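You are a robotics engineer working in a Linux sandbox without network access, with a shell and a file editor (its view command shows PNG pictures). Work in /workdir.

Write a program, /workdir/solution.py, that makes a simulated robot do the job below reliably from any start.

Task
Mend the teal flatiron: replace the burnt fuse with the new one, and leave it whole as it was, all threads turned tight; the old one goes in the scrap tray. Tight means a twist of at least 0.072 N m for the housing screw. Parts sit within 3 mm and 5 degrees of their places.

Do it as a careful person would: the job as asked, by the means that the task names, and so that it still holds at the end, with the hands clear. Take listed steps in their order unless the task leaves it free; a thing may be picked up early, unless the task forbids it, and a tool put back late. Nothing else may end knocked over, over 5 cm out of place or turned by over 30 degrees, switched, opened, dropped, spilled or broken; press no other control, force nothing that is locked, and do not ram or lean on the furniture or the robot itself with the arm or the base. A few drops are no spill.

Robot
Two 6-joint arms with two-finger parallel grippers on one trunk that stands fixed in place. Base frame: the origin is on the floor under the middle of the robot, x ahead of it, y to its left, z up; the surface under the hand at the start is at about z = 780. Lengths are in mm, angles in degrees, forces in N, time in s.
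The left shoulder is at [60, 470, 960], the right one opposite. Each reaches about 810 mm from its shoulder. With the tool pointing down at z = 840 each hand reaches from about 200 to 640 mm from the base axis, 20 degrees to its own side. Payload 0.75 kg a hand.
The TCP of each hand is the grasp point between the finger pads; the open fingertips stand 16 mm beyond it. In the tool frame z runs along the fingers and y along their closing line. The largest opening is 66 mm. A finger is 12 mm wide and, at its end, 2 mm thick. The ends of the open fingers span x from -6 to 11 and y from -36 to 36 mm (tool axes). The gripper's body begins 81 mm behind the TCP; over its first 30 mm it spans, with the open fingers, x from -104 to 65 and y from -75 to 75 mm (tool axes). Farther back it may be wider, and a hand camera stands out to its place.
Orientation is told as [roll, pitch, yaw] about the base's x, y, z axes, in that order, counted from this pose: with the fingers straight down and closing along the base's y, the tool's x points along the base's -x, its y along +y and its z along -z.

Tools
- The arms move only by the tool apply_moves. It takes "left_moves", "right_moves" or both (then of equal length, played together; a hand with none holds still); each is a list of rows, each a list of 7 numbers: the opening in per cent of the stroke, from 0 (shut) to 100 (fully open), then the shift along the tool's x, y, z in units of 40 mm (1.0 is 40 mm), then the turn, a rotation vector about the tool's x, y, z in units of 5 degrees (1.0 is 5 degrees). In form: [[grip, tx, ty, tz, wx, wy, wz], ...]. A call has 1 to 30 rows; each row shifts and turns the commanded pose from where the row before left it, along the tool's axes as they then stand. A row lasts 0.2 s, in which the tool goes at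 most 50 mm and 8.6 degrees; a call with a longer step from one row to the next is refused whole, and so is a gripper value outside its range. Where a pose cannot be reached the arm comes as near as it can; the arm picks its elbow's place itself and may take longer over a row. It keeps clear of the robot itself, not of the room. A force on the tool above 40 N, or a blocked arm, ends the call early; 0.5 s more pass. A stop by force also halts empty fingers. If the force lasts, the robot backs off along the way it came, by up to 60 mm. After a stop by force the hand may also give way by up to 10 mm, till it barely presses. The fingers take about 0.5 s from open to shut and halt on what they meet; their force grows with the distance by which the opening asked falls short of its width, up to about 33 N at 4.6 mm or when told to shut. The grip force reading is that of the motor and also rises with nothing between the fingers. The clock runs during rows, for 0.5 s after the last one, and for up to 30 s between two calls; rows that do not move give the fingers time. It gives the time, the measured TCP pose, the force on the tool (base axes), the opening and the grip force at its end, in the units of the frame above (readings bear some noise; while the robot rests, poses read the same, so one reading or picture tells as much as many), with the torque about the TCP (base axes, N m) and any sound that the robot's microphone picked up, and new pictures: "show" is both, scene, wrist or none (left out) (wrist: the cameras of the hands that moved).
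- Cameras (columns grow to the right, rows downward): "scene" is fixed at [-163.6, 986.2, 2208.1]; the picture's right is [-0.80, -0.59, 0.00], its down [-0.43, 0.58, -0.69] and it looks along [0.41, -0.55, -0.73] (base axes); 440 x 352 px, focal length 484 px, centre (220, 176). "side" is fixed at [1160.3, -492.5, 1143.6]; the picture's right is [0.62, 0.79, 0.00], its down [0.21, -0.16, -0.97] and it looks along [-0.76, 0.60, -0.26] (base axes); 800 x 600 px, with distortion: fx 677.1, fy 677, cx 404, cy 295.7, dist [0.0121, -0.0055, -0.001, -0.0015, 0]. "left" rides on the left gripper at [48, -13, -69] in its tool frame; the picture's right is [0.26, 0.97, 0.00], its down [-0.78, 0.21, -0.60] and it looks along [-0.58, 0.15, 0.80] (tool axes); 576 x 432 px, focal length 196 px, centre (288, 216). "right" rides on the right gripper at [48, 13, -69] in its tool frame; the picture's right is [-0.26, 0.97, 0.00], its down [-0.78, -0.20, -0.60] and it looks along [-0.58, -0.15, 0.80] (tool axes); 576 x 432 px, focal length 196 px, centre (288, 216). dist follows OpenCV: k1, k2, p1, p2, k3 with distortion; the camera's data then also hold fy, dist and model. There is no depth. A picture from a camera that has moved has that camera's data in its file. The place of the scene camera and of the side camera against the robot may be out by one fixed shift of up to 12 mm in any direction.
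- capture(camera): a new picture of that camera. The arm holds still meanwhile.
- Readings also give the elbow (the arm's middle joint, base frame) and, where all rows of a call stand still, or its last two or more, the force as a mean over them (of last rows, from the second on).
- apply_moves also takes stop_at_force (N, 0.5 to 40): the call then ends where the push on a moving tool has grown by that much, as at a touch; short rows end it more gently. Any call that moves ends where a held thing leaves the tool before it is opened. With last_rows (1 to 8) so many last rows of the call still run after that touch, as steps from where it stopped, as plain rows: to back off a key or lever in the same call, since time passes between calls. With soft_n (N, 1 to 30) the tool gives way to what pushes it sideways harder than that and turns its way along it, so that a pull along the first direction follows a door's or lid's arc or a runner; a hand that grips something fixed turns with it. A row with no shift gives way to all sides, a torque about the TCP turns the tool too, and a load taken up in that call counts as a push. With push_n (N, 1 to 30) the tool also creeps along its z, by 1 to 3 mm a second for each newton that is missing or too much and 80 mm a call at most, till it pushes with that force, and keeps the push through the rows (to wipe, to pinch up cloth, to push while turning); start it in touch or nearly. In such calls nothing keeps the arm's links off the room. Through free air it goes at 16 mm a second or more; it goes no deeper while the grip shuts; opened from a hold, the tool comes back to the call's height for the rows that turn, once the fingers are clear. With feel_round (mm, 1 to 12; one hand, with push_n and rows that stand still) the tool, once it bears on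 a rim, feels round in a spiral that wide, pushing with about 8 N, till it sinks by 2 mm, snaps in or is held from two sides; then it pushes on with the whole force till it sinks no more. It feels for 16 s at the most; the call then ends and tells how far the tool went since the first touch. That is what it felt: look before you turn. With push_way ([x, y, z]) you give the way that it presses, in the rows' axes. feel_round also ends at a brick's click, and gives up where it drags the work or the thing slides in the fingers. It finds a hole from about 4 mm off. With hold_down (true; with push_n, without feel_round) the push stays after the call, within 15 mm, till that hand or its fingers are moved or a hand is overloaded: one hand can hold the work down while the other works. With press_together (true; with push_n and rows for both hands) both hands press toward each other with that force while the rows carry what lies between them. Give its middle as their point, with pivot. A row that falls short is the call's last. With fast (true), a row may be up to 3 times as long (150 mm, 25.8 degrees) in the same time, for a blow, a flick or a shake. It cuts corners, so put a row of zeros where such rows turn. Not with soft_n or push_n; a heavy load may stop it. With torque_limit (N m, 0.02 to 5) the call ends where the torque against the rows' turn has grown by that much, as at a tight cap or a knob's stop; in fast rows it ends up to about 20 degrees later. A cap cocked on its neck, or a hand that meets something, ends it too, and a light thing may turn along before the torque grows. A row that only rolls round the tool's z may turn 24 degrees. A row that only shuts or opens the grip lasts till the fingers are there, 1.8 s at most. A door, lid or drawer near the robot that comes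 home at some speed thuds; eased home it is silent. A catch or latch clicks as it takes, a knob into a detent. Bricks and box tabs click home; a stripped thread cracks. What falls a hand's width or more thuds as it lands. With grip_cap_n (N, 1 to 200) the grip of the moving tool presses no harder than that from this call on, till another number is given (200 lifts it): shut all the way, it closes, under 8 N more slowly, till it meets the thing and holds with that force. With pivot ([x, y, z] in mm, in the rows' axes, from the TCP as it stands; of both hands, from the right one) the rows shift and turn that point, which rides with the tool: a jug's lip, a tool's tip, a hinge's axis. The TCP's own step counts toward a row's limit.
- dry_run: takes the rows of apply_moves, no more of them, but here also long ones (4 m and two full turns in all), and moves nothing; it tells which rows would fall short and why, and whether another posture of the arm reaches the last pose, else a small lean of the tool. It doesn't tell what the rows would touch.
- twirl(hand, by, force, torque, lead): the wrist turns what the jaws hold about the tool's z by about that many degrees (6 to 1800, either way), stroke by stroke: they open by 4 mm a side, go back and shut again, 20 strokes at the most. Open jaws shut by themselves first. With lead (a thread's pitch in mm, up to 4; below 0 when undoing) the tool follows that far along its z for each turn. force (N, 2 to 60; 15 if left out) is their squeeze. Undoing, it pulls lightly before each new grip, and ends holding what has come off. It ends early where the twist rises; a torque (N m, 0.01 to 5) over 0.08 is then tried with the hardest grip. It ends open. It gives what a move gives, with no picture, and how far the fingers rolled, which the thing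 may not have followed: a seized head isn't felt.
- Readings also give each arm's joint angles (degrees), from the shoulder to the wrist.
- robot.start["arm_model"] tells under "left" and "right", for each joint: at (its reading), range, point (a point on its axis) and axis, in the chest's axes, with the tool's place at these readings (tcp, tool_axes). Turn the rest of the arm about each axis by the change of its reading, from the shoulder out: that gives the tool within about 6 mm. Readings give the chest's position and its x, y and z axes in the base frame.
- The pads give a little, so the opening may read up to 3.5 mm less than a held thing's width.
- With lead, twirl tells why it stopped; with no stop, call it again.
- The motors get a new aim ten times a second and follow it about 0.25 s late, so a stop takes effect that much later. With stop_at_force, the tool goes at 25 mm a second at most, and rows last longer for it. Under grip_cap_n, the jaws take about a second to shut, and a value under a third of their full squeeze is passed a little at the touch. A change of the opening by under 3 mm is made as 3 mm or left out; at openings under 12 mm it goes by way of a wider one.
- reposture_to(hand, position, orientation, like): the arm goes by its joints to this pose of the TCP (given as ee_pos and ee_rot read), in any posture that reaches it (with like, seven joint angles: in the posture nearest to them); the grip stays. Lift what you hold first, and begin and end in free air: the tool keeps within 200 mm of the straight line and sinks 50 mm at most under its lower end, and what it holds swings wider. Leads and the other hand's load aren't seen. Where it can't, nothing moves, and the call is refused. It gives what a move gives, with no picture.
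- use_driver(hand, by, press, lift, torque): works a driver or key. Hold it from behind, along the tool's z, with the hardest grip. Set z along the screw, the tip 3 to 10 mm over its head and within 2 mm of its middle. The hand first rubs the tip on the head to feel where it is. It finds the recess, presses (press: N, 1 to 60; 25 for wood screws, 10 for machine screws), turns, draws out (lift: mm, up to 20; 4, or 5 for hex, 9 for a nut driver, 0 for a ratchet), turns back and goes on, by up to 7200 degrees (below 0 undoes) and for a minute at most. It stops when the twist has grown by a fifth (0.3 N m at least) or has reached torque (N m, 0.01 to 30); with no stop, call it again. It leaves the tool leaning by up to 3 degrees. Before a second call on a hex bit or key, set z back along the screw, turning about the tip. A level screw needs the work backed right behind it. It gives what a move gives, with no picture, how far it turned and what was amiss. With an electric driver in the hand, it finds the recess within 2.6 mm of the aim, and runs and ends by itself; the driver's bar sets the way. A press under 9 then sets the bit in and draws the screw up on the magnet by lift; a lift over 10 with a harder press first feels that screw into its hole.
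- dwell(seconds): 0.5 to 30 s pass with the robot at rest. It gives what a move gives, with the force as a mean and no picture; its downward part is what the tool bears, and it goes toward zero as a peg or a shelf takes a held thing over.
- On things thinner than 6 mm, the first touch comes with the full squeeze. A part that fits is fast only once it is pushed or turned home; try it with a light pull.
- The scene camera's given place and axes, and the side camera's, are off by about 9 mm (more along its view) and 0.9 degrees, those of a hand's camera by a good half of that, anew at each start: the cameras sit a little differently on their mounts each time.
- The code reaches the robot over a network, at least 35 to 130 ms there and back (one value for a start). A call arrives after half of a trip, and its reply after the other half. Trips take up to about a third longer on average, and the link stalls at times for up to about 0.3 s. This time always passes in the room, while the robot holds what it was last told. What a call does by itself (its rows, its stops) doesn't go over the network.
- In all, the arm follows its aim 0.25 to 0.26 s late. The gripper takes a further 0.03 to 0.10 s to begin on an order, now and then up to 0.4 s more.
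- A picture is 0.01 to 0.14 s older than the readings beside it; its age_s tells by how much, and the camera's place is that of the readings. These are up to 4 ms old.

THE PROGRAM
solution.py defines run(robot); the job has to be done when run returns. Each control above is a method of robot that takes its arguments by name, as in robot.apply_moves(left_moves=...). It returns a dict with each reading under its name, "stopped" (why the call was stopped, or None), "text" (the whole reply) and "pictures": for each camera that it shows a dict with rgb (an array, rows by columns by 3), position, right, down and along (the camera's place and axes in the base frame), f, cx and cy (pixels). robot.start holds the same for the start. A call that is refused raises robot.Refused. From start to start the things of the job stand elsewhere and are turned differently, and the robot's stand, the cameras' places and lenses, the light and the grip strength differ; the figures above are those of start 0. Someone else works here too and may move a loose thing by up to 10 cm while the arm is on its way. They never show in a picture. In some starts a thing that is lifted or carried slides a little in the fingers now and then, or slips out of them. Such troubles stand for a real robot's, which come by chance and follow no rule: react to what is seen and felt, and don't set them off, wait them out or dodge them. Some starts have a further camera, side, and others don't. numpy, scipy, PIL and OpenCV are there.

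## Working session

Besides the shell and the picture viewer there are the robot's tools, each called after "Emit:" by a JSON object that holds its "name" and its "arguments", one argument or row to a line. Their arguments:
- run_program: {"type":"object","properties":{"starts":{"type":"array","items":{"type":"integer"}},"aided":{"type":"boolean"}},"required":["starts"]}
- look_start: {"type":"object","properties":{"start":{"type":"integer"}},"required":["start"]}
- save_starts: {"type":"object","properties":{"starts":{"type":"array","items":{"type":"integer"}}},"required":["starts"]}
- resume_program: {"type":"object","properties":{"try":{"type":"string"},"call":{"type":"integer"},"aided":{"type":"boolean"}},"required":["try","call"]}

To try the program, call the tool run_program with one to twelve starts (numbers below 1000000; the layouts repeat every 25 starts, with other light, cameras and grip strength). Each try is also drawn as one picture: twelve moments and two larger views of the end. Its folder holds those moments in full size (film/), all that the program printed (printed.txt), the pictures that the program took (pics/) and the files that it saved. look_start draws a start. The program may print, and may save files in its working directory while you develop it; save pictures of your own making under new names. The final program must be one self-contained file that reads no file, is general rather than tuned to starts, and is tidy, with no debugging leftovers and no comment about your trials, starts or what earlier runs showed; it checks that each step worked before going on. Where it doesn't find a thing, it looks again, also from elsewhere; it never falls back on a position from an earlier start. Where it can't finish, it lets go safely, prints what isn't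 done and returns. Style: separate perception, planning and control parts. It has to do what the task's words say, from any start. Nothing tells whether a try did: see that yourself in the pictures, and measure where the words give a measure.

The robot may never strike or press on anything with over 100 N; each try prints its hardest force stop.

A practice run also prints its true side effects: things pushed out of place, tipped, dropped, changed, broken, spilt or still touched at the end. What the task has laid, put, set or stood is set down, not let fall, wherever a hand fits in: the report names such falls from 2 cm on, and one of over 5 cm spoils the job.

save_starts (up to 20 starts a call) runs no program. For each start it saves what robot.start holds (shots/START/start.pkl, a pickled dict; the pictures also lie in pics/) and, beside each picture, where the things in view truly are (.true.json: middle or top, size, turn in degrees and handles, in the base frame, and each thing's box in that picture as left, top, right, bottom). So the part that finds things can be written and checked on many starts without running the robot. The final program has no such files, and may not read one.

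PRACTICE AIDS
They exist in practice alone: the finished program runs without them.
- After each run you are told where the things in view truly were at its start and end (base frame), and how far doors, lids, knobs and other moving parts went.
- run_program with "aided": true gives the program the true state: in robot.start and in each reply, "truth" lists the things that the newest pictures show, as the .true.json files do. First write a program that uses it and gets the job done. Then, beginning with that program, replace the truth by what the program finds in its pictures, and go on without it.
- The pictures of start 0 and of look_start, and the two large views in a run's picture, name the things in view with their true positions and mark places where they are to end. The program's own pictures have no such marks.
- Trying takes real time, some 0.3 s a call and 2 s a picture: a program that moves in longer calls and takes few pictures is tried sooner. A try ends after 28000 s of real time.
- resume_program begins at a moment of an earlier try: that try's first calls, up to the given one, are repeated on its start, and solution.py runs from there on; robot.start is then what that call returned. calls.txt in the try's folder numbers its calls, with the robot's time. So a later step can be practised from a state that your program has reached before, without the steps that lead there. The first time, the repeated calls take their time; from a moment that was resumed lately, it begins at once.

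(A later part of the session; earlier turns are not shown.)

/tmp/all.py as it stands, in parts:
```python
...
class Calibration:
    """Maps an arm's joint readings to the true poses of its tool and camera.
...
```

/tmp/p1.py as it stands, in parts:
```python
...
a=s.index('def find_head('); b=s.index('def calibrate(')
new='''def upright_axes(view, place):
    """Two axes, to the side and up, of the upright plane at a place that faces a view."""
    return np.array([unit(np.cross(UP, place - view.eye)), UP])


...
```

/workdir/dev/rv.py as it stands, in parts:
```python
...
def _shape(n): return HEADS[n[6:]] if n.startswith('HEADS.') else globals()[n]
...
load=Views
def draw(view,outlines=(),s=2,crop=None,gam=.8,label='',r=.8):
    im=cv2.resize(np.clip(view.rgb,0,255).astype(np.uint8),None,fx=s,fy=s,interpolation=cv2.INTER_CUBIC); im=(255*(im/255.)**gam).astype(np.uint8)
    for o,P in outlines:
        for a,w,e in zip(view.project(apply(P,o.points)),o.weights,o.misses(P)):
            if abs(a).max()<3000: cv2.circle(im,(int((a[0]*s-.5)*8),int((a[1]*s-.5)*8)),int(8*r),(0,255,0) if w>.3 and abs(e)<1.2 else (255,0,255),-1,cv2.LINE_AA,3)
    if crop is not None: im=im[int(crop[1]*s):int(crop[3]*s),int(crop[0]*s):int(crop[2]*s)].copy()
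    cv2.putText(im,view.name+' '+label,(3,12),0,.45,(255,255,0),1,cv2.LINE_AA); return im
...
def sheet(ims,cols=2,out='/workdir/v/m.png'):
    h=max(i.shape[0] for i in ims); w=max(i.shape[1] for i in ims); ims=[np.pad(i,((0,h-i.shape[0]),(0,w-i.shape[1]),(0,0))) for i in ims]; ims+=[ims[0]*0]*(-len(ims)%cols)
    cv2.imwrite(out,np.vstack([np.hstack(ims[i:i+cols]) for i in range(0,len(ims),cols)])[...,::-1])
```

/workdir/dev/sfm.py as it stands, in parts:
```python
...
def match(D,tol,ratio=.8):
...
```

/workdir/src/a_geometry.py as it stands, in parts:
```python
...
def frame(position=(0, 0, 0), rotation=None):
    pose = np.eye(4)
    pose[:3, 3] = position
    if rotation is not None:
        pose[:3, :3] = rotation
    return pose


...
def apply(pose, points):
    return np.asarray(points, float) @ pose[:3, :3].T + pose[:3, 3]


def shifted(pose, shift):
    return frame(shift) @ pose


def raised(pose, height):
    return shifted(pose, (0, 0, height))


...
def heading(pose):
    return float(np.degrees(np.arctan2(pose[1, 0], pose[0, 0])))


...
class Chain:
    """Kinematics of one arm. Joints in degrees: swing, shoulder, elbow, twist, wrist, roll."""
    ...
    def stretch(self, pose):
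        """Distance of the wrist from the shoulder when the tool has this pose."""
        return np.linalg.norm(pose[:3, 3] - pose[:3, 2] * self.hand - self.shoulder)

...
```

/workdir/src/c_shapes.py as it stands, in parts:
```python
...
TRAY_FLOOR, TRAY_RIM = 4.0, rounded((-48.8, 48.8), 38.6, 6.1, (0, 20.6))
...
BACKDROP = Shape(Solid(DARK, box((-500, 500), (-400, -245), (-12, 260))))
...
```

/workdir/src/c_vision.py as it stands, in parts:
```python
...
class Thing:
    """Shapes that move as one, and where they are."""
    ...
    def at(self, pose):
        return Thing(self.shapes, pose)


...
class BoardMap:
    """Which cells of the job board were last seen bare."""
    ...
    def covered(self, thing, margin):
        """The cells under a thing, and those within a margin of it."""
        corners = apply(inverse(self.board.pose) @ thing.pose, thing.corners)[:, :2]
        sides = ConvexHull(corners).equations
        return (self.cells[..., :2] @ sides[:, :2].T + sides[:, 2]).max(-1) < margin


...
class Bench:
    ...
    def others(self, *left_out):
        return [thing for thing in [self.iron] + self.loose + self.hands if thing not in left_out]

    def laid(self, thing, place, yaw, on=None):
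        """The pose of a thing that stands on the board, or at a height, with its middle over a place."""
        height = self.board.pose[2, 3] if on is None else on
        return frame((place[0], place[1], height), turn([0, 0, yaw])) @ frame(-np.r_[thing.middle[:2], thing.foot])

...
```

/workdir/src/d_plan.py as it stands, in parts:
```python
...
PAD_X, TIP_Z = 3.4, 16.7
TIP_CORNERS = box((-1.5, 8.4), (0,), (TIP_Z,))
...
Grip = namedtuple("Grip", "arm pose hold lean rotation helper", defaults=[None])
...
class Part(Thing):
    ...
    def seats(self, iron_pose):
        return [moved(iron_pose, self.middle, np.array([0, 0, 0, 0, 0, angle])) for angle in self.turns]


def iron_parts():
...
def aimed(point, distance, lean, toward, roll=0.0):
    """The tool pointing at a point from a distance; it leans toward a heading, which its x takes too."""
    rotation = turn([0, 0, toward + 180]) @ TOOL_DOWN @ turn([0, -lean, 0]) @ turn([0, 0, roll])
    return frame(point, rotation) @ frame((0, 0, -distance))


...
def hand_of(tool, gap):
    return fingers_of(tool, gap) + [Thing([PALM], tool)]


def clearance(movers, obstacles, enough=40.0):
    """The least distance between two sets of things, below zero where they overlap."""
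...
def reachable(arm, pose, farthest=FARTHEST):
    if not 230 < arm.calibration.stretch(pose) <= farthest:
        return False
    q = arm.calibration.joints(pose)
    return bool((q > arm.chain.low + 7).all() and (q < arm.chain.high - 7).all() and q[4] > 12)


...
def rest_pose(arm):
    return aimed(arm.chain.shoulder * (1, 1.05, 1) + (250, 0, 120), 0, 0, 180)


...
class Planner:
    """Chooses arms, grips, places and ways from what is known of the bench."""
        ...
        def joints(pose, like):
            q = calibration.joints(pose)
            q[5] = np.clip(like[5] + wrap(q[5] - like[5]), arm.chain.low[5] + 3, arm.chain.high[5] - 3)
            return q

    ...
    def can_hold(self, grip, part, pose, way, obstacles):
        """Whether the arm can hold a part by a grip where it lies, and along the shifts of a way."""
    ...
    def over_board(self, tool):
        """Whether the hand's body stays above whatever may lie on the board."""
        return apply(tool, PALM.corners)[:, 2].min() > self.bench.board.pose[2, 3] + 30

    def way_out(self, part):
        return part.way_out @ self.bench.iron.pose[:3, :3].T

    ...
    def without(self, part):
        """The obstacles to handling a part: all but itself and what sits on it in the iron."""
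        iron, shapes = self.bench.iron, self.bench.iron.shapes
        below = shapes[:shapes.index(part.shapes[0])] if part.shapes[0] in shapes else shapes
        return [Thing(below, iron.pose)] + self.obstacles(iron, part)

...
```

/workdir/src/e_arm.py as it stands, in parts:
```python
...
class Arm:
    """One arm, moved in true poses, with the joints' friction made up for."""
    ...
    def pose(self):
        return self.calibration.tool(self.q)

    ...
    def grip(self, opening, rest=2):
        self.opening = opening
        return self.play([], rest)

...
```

```bash
cd /workdir; sed -n '/^class BoardMap/,/^class Bench/p' src/c_vision.py; cat dev/lib.py | head -30; ls dev; cat dev/allplans.sh
```

```text
class BoardMap:
    """Which cells of the job board were last seen bare."""

    CELL = 5.0

    def __init__(self, board):
        self.board = board
        low, high = board.corners.min(0), board.corners.max(0)
        grid = np.mgrid[low[0] + 2:high[0]:self.CELL, low[1] + 2:high[1]:self.CELL, 0:1]
        self.cells = np.moveaxis(grid, 0, -1)[:, :, 0]
        self.bare = np.zeros(self.cells.shape[:2], bool)
        self.steepness = np.zeros(self.bare.shape)

    def update(self, view, things):
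        """Takes in a view, except where one from more straight above has told already, or a thing's shade lies."""
        places = apply(self.board.pose, self.cells)
        rays = unit(places - view.eye)
        seen = view.inside(view.project(places)) & (np.linalg.norm(places - view.eye, axis=2) < 620)
        seen[seen] = cast(view.eye, rays[seen], things + view.fingers)[3] < 0
        steepness = -rays[..., 2]
        seen = ndimage.binary_erosion(seen, iterations=2, border_value=1)
        seen &= steepness > np.clip(self.steepness, 0.4, 0.8)
        for thing in things:
            seen &= ~(self.bare & self.covered(thing, 0.12 * thing.size + 5))
        spots = places[:, :, None] + box((-2, 0, 2), (-2, 0, 2), (0,))
        gap = tone(view.colours(view.project(spots))) - tone(WOOD)
        levels = gap.mean(-1)
        level, hue = levels.mean(-1), np.linalg.norm((gap - levels[..., None]).mean(-2), axis=-1)
        bare = (hue < 0.085) & (level > -0.8) & (level < 0.2) & ((hue < 0.05) | (np.ptp(levels, axis=-1) < 0.2))
        self.bare[seen], self.steepness[seen] = bare[seen], steepness[seen]
        blots = ndimage.label(~self.bare, np.ones((3, 3)))[0]
        self.bare |= np.bincount(blots.ravel())[blots] < 6
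        self.bare = np.pad(self.bare[2:-2, 2:-2], 2, mode="edge")

    def covered(self, thing, margin):
        """The cells under a thing, and those within a margin of it."""
        corners = apply(inverse(self.board.pose) @ thing.pose, thing.corners)[:, :2]
        sides = ConvexHull(corners).equations
        return (self.cells[..., :2] @ sides[:, :2].T + sides[:, 2]).max(-1) < margin


# A screw in the held housing: how high the housing is over its seat there, by what shift the screw lies off from
# where it was believed, and how far its head stands from where it could be if its tip were free.
ScrewView = namedtuple("ScrewView", "height error upset")


class Bench:
import sys,pickle,glob,json,os,time
for _f in sorted(glob.glob('/workdir/src/*.py')): exec(compile(open(_f).read(),_f,'exec'))
np.set_printoptions(precision=1,suppress=True,linewidth=180)
allplans.sh
an2.py
an3.py
an4.py
an5.py
an6.py
an7.py
an8.py
b_cand.py
build.sh
cal5.py
chart.py
creep.pkl
e1.py
e10.py
e11.py
e12.py
e13.py
e14.py
e15.py
e16.py
e17.py
e18.py
e19.py
e2.py
e20.py
e21.py
e22.py
e23.py
e24.py
e25.py
e26.py
e27.py
e28.py
e29.py
e3.py
e30.py
e31.py
e32.py
e33.py
e34.py
e35.py
e36.py
e37.py
e38.py
e39.py
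e4.py
e40.py
e41.py
e42.py
e43.py
e44.py
e45.py
e46.py
e47.py
e48.py
e49.py
e5.py
e6.py
e7.py
e8.py
e9.py
ed.py
fitcal.py
fitdims.py
fitted.py
kin.py
last.sh
lg.sh
lib.py
lift.pkl
mk.sh
mk2.sh
mock.py
mockx.sh
mont.py
old_control.py
p1.py
plans.py
rect.py
rv.py
sfm.py
sl.sh
sl2.sh
stances.py
strk.py
sysid.py
t1.py
t2.py
t3.py
t4.py
t_band.py
t_bias.py
t_creep.py
t_gate.py
t_hd.py
t_hd2.py
t_hd3.py
t_hd4.py
t_jit.py
t_lift.py
t_lift2.py
t_lift3.py
t_mv.py
t_nh.py
t_ol.py
t_ol2.py
t_ol3.py
t_ol4.py
t_ol5.py
t_rc.py
t_res.py
t_res2.py
t_res3.py
t_rt.py
t_sh.py
t_sh2.py
t_sv.py
t_sv2.py
t_th.py
tight.py
tmp.py
tr.py
trace.py
turns.py
vis.py
vt.py
x2.py
xlib.py
cd /workdir; (timeout 550 python3 dev/plans.py 0 1 2 3 4 5 8 > /tmp/p1 2>&1 &  timeout 550 python3 dev/plans.py 10 12 16 17 22 23 > /tmp/p2 2>&1; wait); cat /tmp/p1 /tmp/p2
```

```bash
cd /workdir; cat dev/plans.py | head -70; f=runs/064_start208/log.txt; n=$(grep -n "2017.4  940  <carry" $f | head -1 | cut -d: -f1); sed -n "$((n-6)),+40p" $f | cut -c1-200; cat > /tmp/r202.py <<'E'
exec(open('/workdir/dev/rv.py').read())
V=load('064_start202'); v=V[len(V)-1]; print(len(V))
for n,s,p in v.d['loose']: 
    t=Thing([_shape(x) for x in s],p); print(n,t.place,heading(p))
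print(v.bench.iron.pose[:3,3])
V2=load('064_start208')
print([ (k,V2.D[k]['call']) for k in range(len(V2)) if 935<V2.D[k]['call']<956])
sheet([draw(V2[k],s=1) for k in range(len(V2)) if 935<V2.D[k]['call']<956][:6],3)
E
python3 /tmp/r202.py
```

```text
"""planner only: python3 dev/plans.py starts... -> v/plans.png"""
import sys,os
os.environ['OMP_NUM_THREADS']='1'; os.environ['OPENBLAS_NUM_THREADS']='1'
starts=[int(a) for a in sys.argv[1:]]; src=open('/workdir/dev/mock.py').read().split('M=Mock()')[0]; ims=[]
for n in starts:
    sys.argv=['',str(n)]; exec(src); M=Mock(); J=_J[0]=Job(_Counted(M)); B=J.bench; Pn=J.planner; t0=time.time()
    J.iron.pose=B.board.pose=M.iron.copy(); J.tray.pose=M.tray.pose; heel,housing,tank,skirt,old,new,needle=J.parts.values(); new.pose=M.parts['new fuse'].pose
    B.loose=[J.tray,new]; B.map.bare[:]=True; B.map.bare[[0,-1]]=B.map.bare[:,[0,-1]]=True
    for t in [J.iron,*B.loose,*M.extra]: B.map.bare&=~B.map.covered(t,6)
    out=[]; seq=[heel,housing,tank,skirt]; G=lambda g:'%s%d%s'%(g.arm.side[0].upper(),g.lean,'s' if g.hold.width<12 else '')
    V=lambda arm,T,o:'' if Pn.vantage(arm,J.iron,T,o) is not None else '!VANT'
    def H(part,g):
        if not part.anchors or part in B.loose: return V(g.arm,(part if part in B.loose else J.iron).pose@g.pose,g.hold.opening)
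        if not g.helper: return '(NOHOLD)'
        p=g.helper[0],J.iron.pose@g.helper[1]
        o='(x%.0f l%.0f%s)'%(apply(inverse(J.iron.pose)@p[1],(0,0,TIP_Z))[0],np.degrees(np.arccos(-p[1][2,2])),V(p[0],p[1],20))
        B.hands=[Thing([OTHER_HAND],p[1])]; o+=V(g.arm,J.iron.pose@g.pose,g.hold.opening); B.hands=[]; return o
    def off(part): part.pose=J.iron.pose; J.iron.shapes=[s for s in J.iron.shapes if s not in part.shapes]; B.loose.append(part)
    for k,part in enumerate(seq):
        if k==1:
            g=[next(Pn.steadied_first(needle,Pn.first_grips(needle)))]; out.append('needle '+(G(g[0])+H(needle,g[0]) if g else 'NONE'))
            J.iron.shapes=[LOOSE_NEEDLE if s is NEEDLE else s for s in J.iron.shapes if s not in HEADS.values()]; housing.shapes=[HOUSING,LOOSE_NEEDLE]
            for e in SCREWS: s=Pn.turning_stance(e); out.append(e+' '+(s and '%s l%d t%d s%.0f%s'%(s.arm.side[0].upper(),s.lean,s.toward,s.swing,V(s.arm,stance_pose(s,J.iron.pose),28)) or 'NONE'))
            for e in SCREWS:
                s=Pn.turning_stance(e); c=[]
                for ang in range(0,360,45):
                    l=7*np.array([np.cos(np.radians(ang)),np.sin(np.radians(ang)),0]); p=Pn.cradle(s,[l,-unit(l)*3.7],18)
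                    c.append('X' if p is None else '%.0f'%np.degrees(np.arcsin(abs(p[:3,1]@unit(l+8*UP)))))
                out.append('cr '+','.join(c))
        m=Pn.parking(seq[k:],[old,new])
        if not m: out.append(part.name+' NONE'); break
        out.append(part.name[:4]+' '+G(m.grip)+H(part,m.grip)); off(part)
        if part is housing:
            a=m.grip.arm; q0=a.q; o=next(x for x in J.arms if x is not a); o.q=o.calibration.joints(rest_pose(o)); o.doubt=0; w=[]
            for h,x in ((32,NEEDLE_X),(7,SCREWS['rear']),(7,SCREWS['nose']),(5,SCREWS['rear'])):
                part.pose=raised(J.iron.pose,h); a.q=a.calibration.joints(part.pose@m.grip.pose); t1=time.time()
                p=Pn.side_view(o,part,m.grip,x); pt=apply(part.pose,(x,0,DECK))
                if p is None: w.append('NONE'); continue
                eye=(p@o.calibration.camera_in_tool())[:3,3]; d=apply(inverse(part.pose),eye)-(x,0,DECK)
                w.append('d%.0f a%.0f%s %.1fs'%(np.linalg.norm(d),np.degrees(np.arctan2(d[1],d[0])),'' if Pn.route(o,p) is not None else 'NOROUTE',time.time()-t1)); o.q=o.calibration.joints(p)
            out.append('WATCH '+', '.join(w)); a.q=q0
        part.pose=m.pose
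    else:
        floor=J.tray.pose[2,3]+TRAY_FLOOR
        for part,goals,way in((old,[B.laid(old,J.tray.place,heading(J.tray.pose)+y,floor) for y in range(0,360,30)],Pn.LIFT),(new,new.seats(J.iron.pose),Pn.way_out(new))):
            o=part.name[:3]
            for _ in range(3):
                m,direct=Pn.carry(part,goals,way)
                if not m: o+=' NONE'; break
                o+=' '+G(m.grip)+H(part,m.grip)
                if part not in B.loose: off(part)
                if not(direct and part is new): part.pose=m.pose
                if direct: break
            out.append(o)
    print(n,M.iron[:2,3].astype(int),' | '.join(out),'%.0fs'%(time.time()-t0),flush=True)
    im=np.full((150,300,3),255,np.uint8)
    for t in [B.board,*B.others(),*M.extra]:
        c=apply(inverse(M.iron)@t.pose,t.corners)[:,:2]; h=cv2.convexHull(np.int32(np.c_[150-c[:,0]/3,100+c[:,1]/3])); col=t.solids[0].colour[::-1]; cv2.fillPoly(im,[h],col)
    cv2.putText(im,'%d %s'%(n,M.iron[:2,3].astype(int)),(5,14),0,.45,(0,0,0)); ims.append(im)
ims+=[ims[0]*0]*(-len(ims)%4); cv2.imwrite('/workdir/v/plans%d.png'%starts[0],np.vstack([np.hstack(ims[i:i+4]) for i in range(0,len(ims),4)]))
2012.3  935    <grip [48,3] [536.3 -38.6 808.4]  F[-2.7  3.6 -0.1] tz 0.015 gap 47.8 
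2014.8  937    <back_off [536.1 -37.4 853.1]  F[ 0.   0.7 -2.3] tz -0.045 gap 47.8 
2017.4  939    <travel left [535.3 -37.8 888.5] e[-0.2  0.3  1.2 -0.2  0.3  0.1] F[-0.5  1.5 -0.3] tz 0.010 gap 47.8 
2017.4  940    VIEW 108 left burnt fuse [544, -48, 800] y150.0 t0
2017.4  940    sight burnt fuse q0.92 n44 d [ 1.5 -1.1  0.4  0.   0.  -0.1] sd [0.5 0.2 0.7 0.4 0.4 0.8]
2017.4  940   <locate burnt fuse [542.  -41.9 791.3] [480.4  -7.1 772.9] y150.5 t0.0 
2017.4  940  <carry [move(grip(right lean 20 w 11.5 hd 90) -> [ 487.1 -122.1  776.5] y157.4 t0.0),True] 
2017.4  940   >pick burnt fuse grip(right lean 20 w 11.5 hd 90)
2017.4  940    >close_on burnt fuse grip(right lean 20 w 11.5 hd 90)
2025.2  942      <travel left [ 310.6  492.7 1079.1] e[ 0.6 -0.8 -0.9 -0.   0.1 -0.2] F[ 1.1  0.3 -0.4] tz 0.010 gap 47.8 
2032.8  944      <travel right [542.2 -43.4 851.3] e[ 0.9 -0.4 -3.1 -0.1 -0.1  0. ] F[ 4.2  3.7 -0.3] tz -0.009 gap 27.0 
2032.8  945      VIEW 109 right burnt fuse [609, -8, 800] y150.0 t0
2032.8  945      sight burnt fuse q0.00 n42 d [ 0.1 -0.1  0.   0.   0.  -0. ] sd [3.4 4.  1.  0.4 0.4 3. ]
2032.8  945      seek burnt fuse False
2032.8  945      ** Mishap the burnt fuse is not where it had been
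2037.1  947 <travel right [509.2 -70.4 945.6] e[-1.8 -0.9 -0.2 -0.4  0.1  0.1] F[1.2 1.4 0.1] tz -0.020 gap 66.0 
2037.1  948 VIEW 110 right 
2043.9  950 <travel right [ 308.9 -492.5 1080.7] e[-1.1  1.   0.7  0.  -0.2  0.3] F[0.1 0.2 0.2] tz -0.020 gap 66.0 
2050.3  952 <travel left [487.2  16.5 928. ] e[ 0.   0.2 -1.8 -0.1  0.1  0.3] F[ 2.2 -2.   0.5] tz 0.040 gap 66.0 
2050.3  953 VIEW 111 left 
2050.3  953 cands ['0.68 [608.   0.]', '0.68 [605.   0.]']
2050.3  953 cands ['0.54 [590.  -6.]', '0.54 [458. -84.]']
2050.3  953 cands ['0.55 [455. -72.]', '0.53 [455. -81.]']
2050.3  953 cands ['0.49 [476.  24.]', '0.48 [488.  24.]']
2050.3  953 sight burnt fuse q0.47 n22 d [ 2.5  2.8 -7.7 -0.1  2.1 -2.2] sd [0.9 1.2 1.9 9.5 8.2 4. ]
2050.3  953 sight burnt fuse q0.52 n7 d [ 0.  -0.5 -0.1  0.1 -0.3  1.7] sd [ 2.  10.  11.8 11.9  9.   3.9]
2050.3  953 sight burnt fuse q0.53 n23 d [ 2.6  2.3 -8.8 -0.8 -7.2 -1.1] sd [0.9 1.3 1.6 6.7 7.7 3.2]
2050.3  953 sight burnt fuse q0.53 n10 d [ 0.   0.3 -0.1  0.5 -0.2 -0.2] sd [ 1.9  4.4 10.  11.7  8.4  4.5]
2050.3  953 sight burnt fuse q0.90 n38 d [-0.5 -1.1 -0.1  2.1  0.1  0.2] sd [0.8 0.7 1.1 4.  6.5 3.1]
2050.3  953 sight burnt fuse q0.90 n38 d [ 0.  -0.  -0.   0.4  0.3  0.2] sd [0.9 0.7 1.1 4.1 6.7 3.3]
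2050.3  953 sight burnt fuse q0.91 n43 d [ 2.7 -1.1 -0.3  0.9 -0.2 11.1] sd [0.7 0.7 1.  4.  6.3 2.6]
2050.3  953 sight burnt fuse q0.90 n37 d [-0.1 -0.1 -0.   0.7  0.3  0.6] sd [0.9 0.7 1.2 4.2 6.7 3.2]
2050.3  953 sight burnt fuse q0.85 n42 d [ 17.8   5.1 -18.4   8.    0.6 -29.1] sd [1.  0.5 1.1 4.4 7.4 4.3]
2050.3  953 sight burnt fuse q0.91 n41 d [-0.1 -0.3  0.1 -2.4  1.6 -4.2] sd [1.1 0.5 1.2 4.2 7.1 3.9]
2050.3  953 sight burnt fuse q0.31 n78 d [-1.9  4.1  8.3  2.4  5.9 -7.1] sd [0.3 0.5 0.9 3.6 3.1 1.1]
2050.3  953 sight burnt fuse q0.37 n73 d [-0.2 -0.3  0.8 -1.   2.3  0.1] sd [0.4 0.5 0.9 4.  5.  1.5]
2050.3  953 sight burnt fuse q0.26 n76 d [  1.4  -0.2  -5.8   8.  -22.6   4.2] sd [0.3 0.6 0.8 3.2 2.7 1.2]
2050.3  953 sight burnt fuse q0.30 n79 d [ 0.3  0.3 -0.5 -0.2 -1.  -0.8] sd [0.2 0.5 0.8 3.3 3.2 1. ]
2050.3  953 sight burnt fuse q0.24 n78 d [  0.3   1.2 -10.1  -5.5   1.8 -14.9] sd [0.3 0.5 1.  5.1 3.4 1.4]
2050.3  953 sight burnt fuse q0.28 n76 d [-0.4 -0.4  0.5  1.6 -1.7  2.1] sd [0.3 0.6 1.1 5.5 4.  1.6]
2050.3  953 sight burnt fuse q0.27 n84 d [  0.2   1.6  -2.9  -6.  -13.3   8.4] sd [0.2 0.5 0.6 3.5 2.8 1.3]
90
scrap tray [ 377.9 -315.8  799.6] 93.06232692741091
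heel rest [ 512.3 -374.3  830.3] -89.03017617003198
housing [358.7 314.  835. ] 0.39550673125875285
tank [339.6 183.6 802.9] 0.8099911766271818
skirt [509.9 144.6 805.7] -90.16996622457728
burnt fuse [ 379.3 -314.7  799.1] 93.17652242539012
[352.8  -8.  789.2]
[(108, 940), (109, 945), (110, 948), (111, 953)]
```

View /workdir/v/m.png

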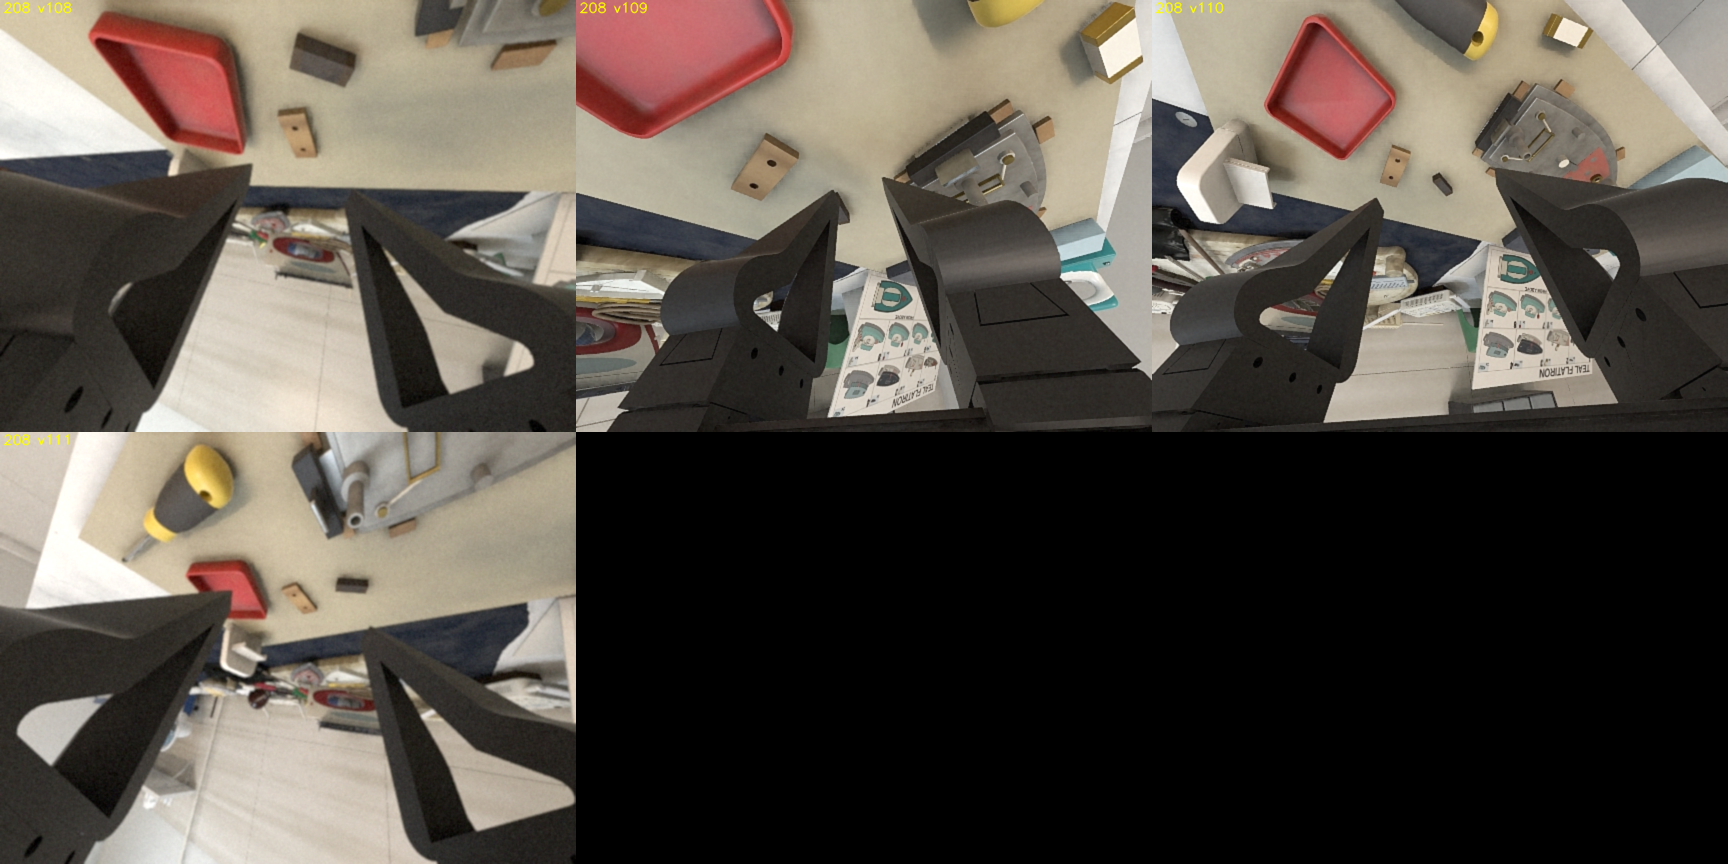

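View /workdir/runs/064_start202/film.png

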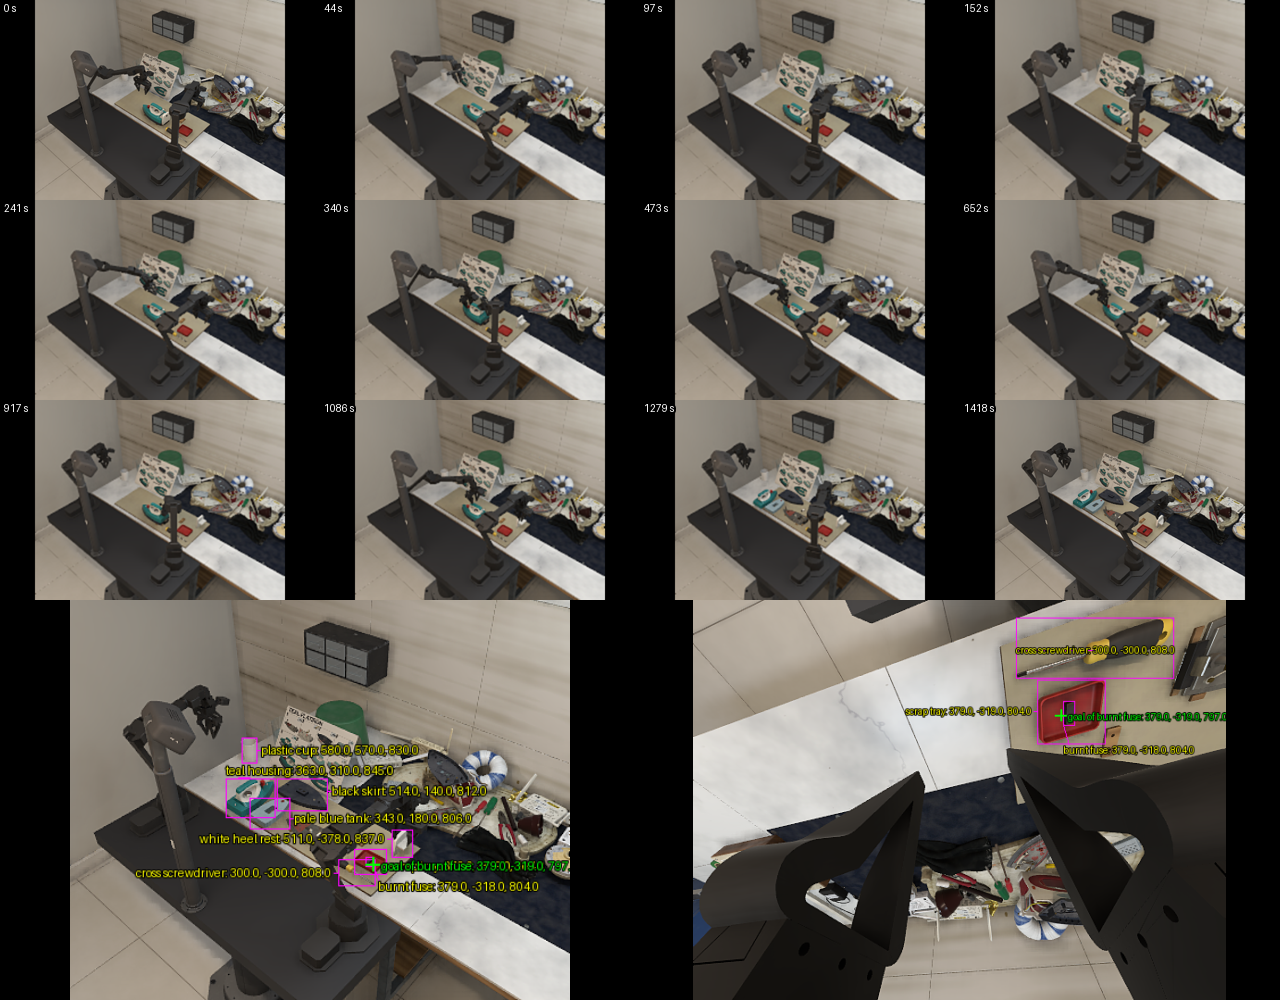

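```bash
cd /workdir; cat > dev/t_carry.py <<'E'
exec(open('/workdir/dev/rv.py').read())
def state(run,k=-1):
    V=load(run); k%=len(V); v=V[k]; B=v.bench; arms=[]
    for side in('left','right'):
        d=next(d for d in V.D[k::-1] if d['side']==side); a=Arm.__new__(Arm); a.side=side; a.chain=Chain(V.model[side],np.array([0,0,960.])); a.calibration=Calibration(a.chain,d['mount']); a.calibration.values=d['values']
        a.q=a.calibration.joints(rest_pose(a)); a.gap=a.opening=66; a.doubt=0; a.picture=dict(d['pic'],rgb=v.raw); arms.append(a)
    parts=iron_parts()
    for i,t in enumerate(B.loose):
        if t.name in parts: parts[t.name].shapes=t.shapes; parts[t.name].pose=t.pose; B.loose[i]=parts[t.name]
    B.map=BoardMap(B.board); B.map.bare[:]=True
    for t in B.others(): B.map.bare&=~B.map.covered(t,4)
    return V,B,parts,arms,Planner(B,arms)
def why(P,grip,part,pose,way,obstacles):
    tool=pose@grip.pose; o=[]
    for s in [np.zeros(3),way[-1]]:
        T=shifted(tool,s)
        if not reachable(grip.arm,T): o.append('reach%.0f q5 %.0f'%(grip.arm.calibration.stretch(T),grip.arm.calibration.joints(T)[5])); break
    *f,palm=hand_of(tool,grip.hold.opening)
    for t in obstacles+[part.at(pose)]:
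        nm=t.name or ('BACK' if BACKDROP in t.shapes else 'x')
        if t.shapes is not part.shapes and clearance(f,[t],5)<=-1: o.append('fing:'+nm)
        c=clearance([palm],[t],10)
        if c<=5: o.append('palm:%s %.1f'%(nm,c))
    if not P.over_board(tool): o.append('low')
    return ','.join(o) or 'OK'
def table(P,part,goals,way):
    ob=P.without(part)
    for hold,lean,arm in itertools.product(part.holds,P.LEANS,P.arms):
        for toward in hold.headings:
            tool=aimed(hold.touch,hold.depth,lean,toward)@frame((-PAD_X,0,0)); tool=raised(tool,max(hold.floor-apply(tool,TIP_CORNERS)[:,2].min(),0)); g=Grip(arm,tool,hold,lean,tool[:3,:3])
            w=why(P,g,part,part.pose,P.LIFT,ob); m=re.match(r'reach(\d+)',w)
            if not(m and int(m.group(1))>625): print(arm.side,hold.width,lean,toward,w,'|',sum(P.can_hold(g,part,x,way,ob) for x in goals))
import re
if __name__=='__main__':
    V,B,parts,arms,P=state('064_start202'); s=parts['skirt']; table(P,s,s.seats(B.iron.pose),P.way_out(s))
    V,B,parts,arms,P=state('064_start208'); s=parts['burnt fuse']; tray=B.loose[0]; print(s.place,heading(s.pose),s.askew,[(t.name,t.place) for t in B.loose])
    table(P,s,[B.laid(s,tray.place,y,tray.pose[2,3]+TRAY_FLOOR) for y in heading(tray.pose)+np.arange(0,360,30)],P.LIFT)
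E
python3 dev/t_carry.py; grep -n "BACKDROP\|ODDS_AND\|PALM\|OTHER_HAND" src/c_shapes.py
```

```text
left 27.3 0 0 palm:BACK 3.5 | 0
left 27.3 0 180 palm:BACK 4.1 | 1
left 27.3 8 0 palm:BACK 3.8 | 1
left 27.3 8 180 palm:BACK 3.8 | 0
left 27.3 14 0 palm:BACK 4.1 | 1
left 27.3 14 180 palm:BACK 3.6 | 0
left 27.3 20 0 palm:BACK 4.3 | 1
left 27.3 20 180 palm:BACK 3.4 | 0
left 27.3 26 0 reach601 q5 -127,palm:BACK 4.5 | 1
left 27.3 26 180 palm:BACK 3.3 | 0
left 27.3 32 0 reach614 q5 -124,palm:BACK 4.6 | 1
left 27.3 32 180 palm:BACK 3.1 | 0
left 27.3 -10 0 palm:BACK 3.2 | 0
left 27.3 -10 180 palm:BACK 4.5 | 1
left 27.3 -20 0 palm:BACK 3.0 | 0
left 27.3 -20 180 reach600 q5 54,palm:BACK 4.9 | 1
left 27.3 38 0 reach625 q5 -124,palm:BACK 4.8 | 0
left 27.3 38 180 palm:BACK 3.0 | 0
left 27.3 45 180 palm:BACK 3.0 | 0
[607.6  -0.9 790.8] 151.39139203509447 False [('scrap tray', array([ 552.3, -149.5,  795.7])), ('new fuse', array([416.7,  13.4, 790.9])), ('heel rest', array([ 663.2, -219.7,  826.7])), ('housing', array([506.3, 468.7, 831. ])), ('tank', array([487.3, 338.3, 799.3])), ('skirt', array([642.4, 318.7, 801.9])), ('burnt fuse', array([607.6,  -0.9, 790.8]))]
left 35.0 32 0 reach616 q5 -16 | 0
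left 35.0 38 0 reach597 q5 -20,palm:x -4.7 | 0
left 35.0 45 0 palm:x -17.3,low | 0
right 11.5 32 90 reach617 q5 -29 | 5
right 11.5 38 90 reach600 q5 -35 | 4
right 11.5 45 90 reach583 q5 -47,low | 0
190:PALM = Shape(Solid(DARK, box((-104, 65), 80, (-76, -210))), Solid(DARK, box((38, 62), 30, (-61, -76))))
193:OTHER_HAND = Shape(Solid(DARK, box((-12, 19), 12, (20,)), box((-44, 44), 45, (-60,))),
198:BACKDROP = Shape(Solid(DARK, box((-500, 500), (-400, -245), (-12, 260))))
199:ODDS_AND_ENDS = Shape(Solid(DARK, box((-500, 500), (-400, 200), (-12, 24))))
```

```bash
cd /workdir; for s in 200 201 202 203 204 205 208 212 222 223; do echo "$s: $(grep -h '\*\*' runs/064_start$s/log.txt | grep -v 'no grip takes' | awk '{$2="";$3="";$4="";print}' | tr '\n' ';' | cut -c1-400)"; grep -h '==' runs/064_start$s/log.txt | awk '{printf "%d ", $1-p; p=$1} END {print "| wall", $NF}'; done; f=runs/064_start217/log.txt; sed -n 661,843p $f | grep "insert\|<thread\|<sink\|VIEW\|sight" | cut -c1-175 | sed 's/F\[.*gap/gap/' | head -60
```

```text
200: 
0 185 107 54 257 305 83 46 53 54 55 72 47 132 417 333 25 98 | wall 3495
201: 1172.1    the fingertips would meet the holder before the new fuse is home;
0 190 89 52 286 290 79 53 40 57 62 71 70 60 153 392 323 25 87 | wall 3476
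202: 527.2    the fingers do not get the nose screw;
0 215 90 53 167 243 293 73 58 67 57 73 0 0 0 0 0 0 0 24 | wall 2159
203: 379.8    the needle does not come free;
0 232 88 58 53 282 286 91 58 47 58 136 52 70 151 352 743 31 132 | wall 4389
204: 983.6    the housing does not come free;1409.5    the fingertips would meet the holder before the new fuse is home;1448.7    the new fuse is not where it had been;
0 198 87 54 284 294 63 237 49 56 56 58 32 139 80 57 148 495 356 25 82 | wall 3985
205: 
0 192 96 54 272 270 77 39 49 57 65 60 52 177 736 387 31 83 | wall 4020
208: 574.2    the fingers do not get the nose screw;844.4    the fingers do not get the rear screw;1521.0    the housing does not come free;2032.8    the burnt fuse is not where it had been;
0 176 105 46 245 89 181 601 75 316 57 49 106 22 21 20 21 20 20 40 | wall 3355
212: 
0 231 98 48 258 327 78 52 56 62 75 66 61 178 423 787 25 123 | wall 4409
222: 3512.6    the fingers do not get the rear screw;3603.7    the fingers do not get the rear screw;
0 177 65 62 264 1005 76 50 51 123 60 84 52 155 495 787 91 85 | wall 5401
223: 
0 197 81 56 273 282 75 49 53 50 71 177 63 189 417 458 24 71 | wall 3755
1412.3  733      VIEW 87 left 
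1412.3  733      sight skirt q0.71 n206 d [ 0.1  0.2 -1.9 -0.2  0.2 -0. ] sd [0.1 0.1 0.2 0.2 0.2 0.2]
1414.7  736     VIEW 88 left 
1414.7  736     sight skirt q0.67 n196 d [-0.  -0.  -2.  -0.2  0.2 -0.1] sd [0.2 0.1 0.2 0.2 0.1 0.2]
1421.0  742     <sink [0.28,False] [588.  319.5 827.6] e[ 0.2  0.6  0.3  0.1  0.3 -0. ] gap 42.1 
1437.8  751 >insert skirt [32,[-13.30,0,26],3.00,0.75] [0. 0. 0.] y0.0 t0.0 [0. 0. 0.] True
1437.8  752   VIEW 89 left skirt [455, 133, 885] y90.0 t1
1437.8  752   sight skirt q0.72 n177 d [ 0.  -0.2 -0.4 -0.5 -0.   0. ] sd [0.1 0.1 0.1 0.2 0.1 0.2]
1437.8  752  sight iron q0.00 n0 d [0. 0. 0. 0. 0. 0.] sd [1.5 1.5 0.5 0.2 0.2 1. ]
1437.8  752  sight iron q0.00 n0 d [0. 0. 0. 0. 0. 0.] sd [6.  6.  0.5 0.2 0.2 4. ]
1467.2  778  <thread [457.  107.5 867.1] e[-0.3  0.4 -1.1  0.2  0.3  0.2] gap 27.1 focus e[-0.5  0.5 -1.1  0.2  0.3  0.2] 
1468.2  779  <sink [30.90,True] [457.1 107.4 867.1] e[-0.2  0.3 30.9  0.2  0.3  0.1] gap 27.1 
1470.4  781 >insert skirt [32,[-13.30,0,26],3.00,0.75] [0. 0. 0.] y0.0 t0.0 [0. 0. 0.] True
1470.4  782   VIEW 90 left skirt [454, 132, 856] y90.0 t0
1470.4  782   sight skirt q0.62 n176 d [ 0.2  0.5  0.8  0.4 -0.5 -0.2] sd [0.1 0.1 0.1 0.2 0.1 0.3]
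1470.4  782  sight iron q0.00 n0 d [0. 0. 0. 0. 0. 0.] sd [1.5 1.5 0.5 0.2 0.2 1. ]
1470.4  782  sight iron q0.00 n0 d [0. 0. 0. 0. 0. 0.] sd [6.  6.  0.5 0.2 0.2 4. ]
1491.2  801  <thread [457.4 106.4 867.1] e[-0.1 -0.4 -0.4  0.5  0.1 -0.1] gap 27.1 focus e[-0.1 -0.2 -0.4  0.5  0.1 -0.1] 
1493.2  803  <sink [31.50,True] [458.7 105.3 867.1] e[ 1.3 -1.4 31.5  0.3 -0.3 -0. ] gap 27.1 
1495.5  805 >insert skirt [32,[-13.30,0,26],3.00,0.75] [0. 0. 0.] y0.0 t0.0 [-0.7  0.7  0. ] True
1495.5  806   VIEW 91 left skirt [454, 132, 855] y90.0 t0| soleplate [456, 119, 822] y90.0 t0
1495.5  806   sight skirt q0.61 n168 d [ 0.2  0.5  0.8  0.6 -0.7 -0.1] sd [0.2 0.1 0.1 0.2 0.1 0.3]
1495.5  806  sight iron q0.00 n0 d [0. 0. 0. 0. 0. 0.] sd [1.5 1.5 0.5 0.2 0.2 1. ]
1495.5  806  sight iron q0.00 n0 d [0. 0. 0. 0. 0. 0.] sd [6.  6.  0.5 0.2 0.2 4. ]
1515.4  824  <thread [457.7 105.2 867.1] e[ 0.6 -0.7  0.1  0.8 -0.5  0. ] gap 27.1 focus e[ 0.8 -0.4  0.2  0.8 -0.5  0. ] 
1518.5  827  <sink [32.20,True] [457.7 105.5 867.2] e[ 0.6 -0.5 32.2  0.3  0.2 -0.1] gap 27.1 
1520.8  829 >insert skirt [32,[-13.30,0,26],3.00,0.75] [0. 0. 0.] y0.0 t0.0 [ 0.1 -1.4  0. ] True
1520.8  830   VIEW 92 left skirt [454, 130, 855] y90.0 t1
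1520.8  830   sight skirt q0.67 n160 d [ 0.2  0.2  0.5  0.7 -0.2 -0.4] sd [0.2 0.1 0.1 0.2 0.1 0.3]
1520.8  830  sight iron q0.00 n0 d [0. 0. 0. 0. 0. 0.] sd [1.5 1.5 0.5 0.2 0.2 1. ]
1520.8  830  sight iron q0.00 n0 d [0. 0. 0. 0. 0. 0.] sd [6.  6.  0.5 0.2 0.2 4. ]
1541.8  850  <thread [459.8 106.1 867.1] e[ 1.1 -0.6  0.3  0.4 -0.3  0.1] gap 27.1 focus e[ 1.2 -0.4  0.4  0.4 -0.3  0.1] 
1543.9  852  <sink [32.36,True] [459.7 106.1 867.1] e[ 1.  -0.5 32.4  0.4 -0.3  0.1] gap 27.1 
1546.1  854 >insert skirt [32,[-13.30,0,26],3.00,0.75] [0. 0. 0.] y0.0 t0.0 [1.1 1.4 0. ] True
1546.1  855   VIEW 93 left skirt [454, 131, 854] y91.0 t1
1546.1  855   sight skirt q0.65 n156 d [ 0.1  0.4  0.5  0.7 -0.1 -0.1] sd [0.2 0.1 0.2 0.3 0.1 0.3]
1546.1  855  sight iron q0.00 n0 d [0. 0. 0. 0. 0. 0.] sd [1.5 1.5 0.5 0.2 0.2 1. ]
1546.1  855  sight iron q0.00 n0 d [0. 0. 0. 0. 0. 0.] sd [6.  6.  0.5 0.2 0.2 4. ]
1572.3  879  <thread [457.4 107.2 867.2] e[ 0.8  0.   0.6  0.7 -0.4  0.2] gap 27.1 focus e[ 0.9  0.3  0.7  0.7 -0.4  0.2] 
1575.3  882  <sink [32.65,True] [457.6 107.3 867.2] e[ 1.   0.1 32.7  0.1  0.1  0.1] gap 27.1 
1579.9  885 >insert skirt [32,[-13.30,0,26],3.00,0.75] [0. 0. 0.] y0.0 t0.0 [0. 0. 0.] True
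1579.9  886   VIEW 94 left skirt [453, 131, 883] y91.0 t2
1579.9  886   sight skirt q0.72 n176 d [-0.7 -1.1 -1.6  0.2  1.6  0.7] sd [0.1 0.1 0.1 0.2 0.1 0.2]
1579.9  886  sight iron q0.00 n0 d [0. 0. 0. 0. 0. 0.] sd [1.5 1.5 0.5 0.2 0.2 1. ]
1579.9  886  sight iron q0.00 n0 d [0. 0. 0. 0. 0. 0.] sd [6.  6.  0.5 0.2 0.2 4. ]
1605.9  909  <thread [457.6 106.7 867.2] e[ 0.2 -0.8 -1.1  0.  -0.1  0.1] gap 27.1 focus e[ 0.2 -0.8 -1.1  0.  -0.1  0.1] 
1607.9  911  <sink [30.88,True] [457.8 106.6 867.1] e[ 0.4 -1.  30.9  0.1  0.   0.1] gap 27.1 
1610.2  913 >insert skirt [32,[-13.30,0,26],3.00,0.75] [0. 0. 0.] y0.0 t0.0 [-2.  -0.3  0. ] True
1610.2  914   VIEW 95 left skirt [454, 132, 855] y90.0 t0
1610.2  914   sight skirt q0.64 n170 d [ 0.2  0.6  1.   0.5 -0.7 -0.1] sd [0.1 0.1 0.1 0.2 0.1 0.3]
1610.2  914  sight iron q0.00 n0 d [0. 0. 0. 0. 0. 0.] sd [1.5 1.5 0.5 0.2 0.2 1. ]
1610.2  914  sight iron q0.00 n0 d [0. 0. 0. 0. 0. 0.] sd [6.  6.  0.5 0.2 0.2 4. ]
1637.2  939  <thread [457.7 105.4 867.1] e[-0.1 -0.3 -0.4  0.7 -0.8  0.1] gap 27.1 focus e[ 0.2  0.  -0.3  0.7 -0.8  0.1] 
1639.2  941  <sink [31.79,True] [458.7 105.  867.3] e[ 1.  -0.7 31.8 -0.1 -0.3  0.2] gap 27.1 
1641.5  943 >insert skirt [32,[-13.30,0,26],3.00,0.75] [0. 0. 0.] y0.0 t0.0 [ 1.9 -1.2  0. ] True
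1641.5  944   VIEW 96 left skirt [454, 131, 855] y90.0 t1| burnt fuse [539, -161, 804] y-62.0 t0| scrap tray [542, -160, 805] y-31.0 t0
1641.5  944   sight skirt q0.67 n166 d [ 0.1  0.2  0.6  0.8 -0.2 -0.1] sd [0.1 0.1 0.1 0.2 0.1 0.3]
1641.5  944  sight iron q0.00 n0 d [0. 0. 0. 0. 0. 0.] sd [1.5 1.5 0.5 0.2 0.2 1. ]
1641.5  944  sight iron q0.00 n0 d [0. 0. 0. 0. 0. 0.] sd [6.  6.  0.5 0.2 0.2 4. ]
1666.5  967  <thread [458.9 107.3 867.2] e[ 0.4 -1.4  0.   1.1  0.5  0.1] gap 27.1 focus e[ 0.3 -0.9  0.2  1.1  0.5  0.1] 
```

```bash
cd /workdir; for r in 052 053 054 055 056 057 058 059 060 061 062 063 064; do n=$(ls -d runs/${r}_* 2>/dev/null | wc -l); echo -n "$r n=$n: "; for d in runs/${r}_*; do [ -f $d/log.txt ] && grep -h '==.*wall' $d/log.txt | tail -1 | awk '{if ($1>300) printf "%d/%d(%.2f) ", $1, $NF, $NF/$1}'; done; echo; done; grep -h "==" runs/063_start1{83,92,97}/log.txt | awk '{printf "%d ", $1-p; p=$1} /== end/ {print "| wall", $NF}'; cat runs/063_start1{83,92,97}/printed.txt | cut -c1-200 | head
```

```text
052 n=1: 
053 n=1: 
054 n=6: 620/794(1.28) 699/1022(1.46) 644/883(1.37) 357/348(0.97) 370/360(0.97) 1277/1896(1.48) 
055 n=12: 489/1022(2.09) 927/2230(2.40) 586/1129(1.93) 613/1453(2.37) 474/933(1.97) 602/1088(1.81) 952/1977(2.08) 911/2068(2.27) 869/1934(2.22) 
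056 n=1: 
057 n=12: 3016/4690(1.55) 1476/2623(1.78) 1814/3115(1.72) 3017/4801(1.59) 1067/2135(2.00) 1848/3420(1.85) 2195/3557(1.62) 3098/4801(1.55) 1000/2006(2.01) 1531/2847(1.86) 1836/3256(1.77) 
058 n=12: 2232/3427(1.54) 1382/2142(1.55) 2327/3498(1.50) 1210/1985(1.64) 2151/3315(1.54) 2495/3775(1.51) 3054/5334(1.75) 2524/3970(1.57) 1019/1703(1.67) 1319/2341(1.77) 2061/3338(1.62) 975/1602(1.64) 
059 n=1: 
060 n=1: 
061 n=12: 3374/4411(1.31) 1469/2399(1.63) 1154/1954(1.69) 2555/3650(1.43) 1264/2321(1.84) 3331/4700(1.41) 2840/4553(1.60) 3340/4700(1.41) 2855/4592(1.61) 3071/4706(1.53) 2740/4700(1.71) 3020/4316(1.43) 
062 n=12: 2718/3903(1.44) 2749/3901(1.42) 3039/3905(1.28) 1340/1858(1.39) 2929/3901(1.33) 2706/3900(1.44) 2675/3902(1.46) 2758/3901(1.41) 2618/3901(1.49) 2653/3900(1.47) 2808/3728(1.33) 2917/3900(1.34) 
063 n=12: 2390/3425(1.43) 2918/4465(1.53) 2957/4408(1.49) 3073/4280(1.39) 2282/3553(1.56) 2135/3222(1.51) 3728/5503(1.48) 3633/5503(1.51) 3203/4936(1.54) 3077/4395(1.43) 3530/5501(1.56) 3604/5501(1.53) 
064 n=12: 2332/3495(1.50) 2383/3476(1.46) 1418/2159(1.52) 2929/4389(1.50) 2859/3985(1.39) 2705/4020(1.49) 2218/3355(1.51) 2387/3651(1.53) 2955/4409(1.49) 3653/5070(1.39) 3689/5401(1.46) 2592/3755(1.45) 
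0 179 93 47 248 139 617 86 409 41 29 64 62 57 57 | wall 3222
-2135 173 86 47 263 124 397 54 270 58 54 55 21 63 175 108 130 456 30 68 72 77 72 66 69 81 | wall 4395
-3077 178 63 54 260 107 172 61 77 705 74 49 48 108 55 67 40 127 361 813 102 | wall 5501
Stopped: the fingers do not get the nose screw
Not done: take the housing off; take the tank off; take the skirt off; put the burnt fuse in the scrap tray; fit the new fuse; put the skirt on; put the tank on; put the housing on; s; n; r; c; n; r; 
Stopped: the fingers do not get the nose screw
Not done: turn the nose screw tight; turn the rear screw tight; push the needle home; put the heel rest on
```

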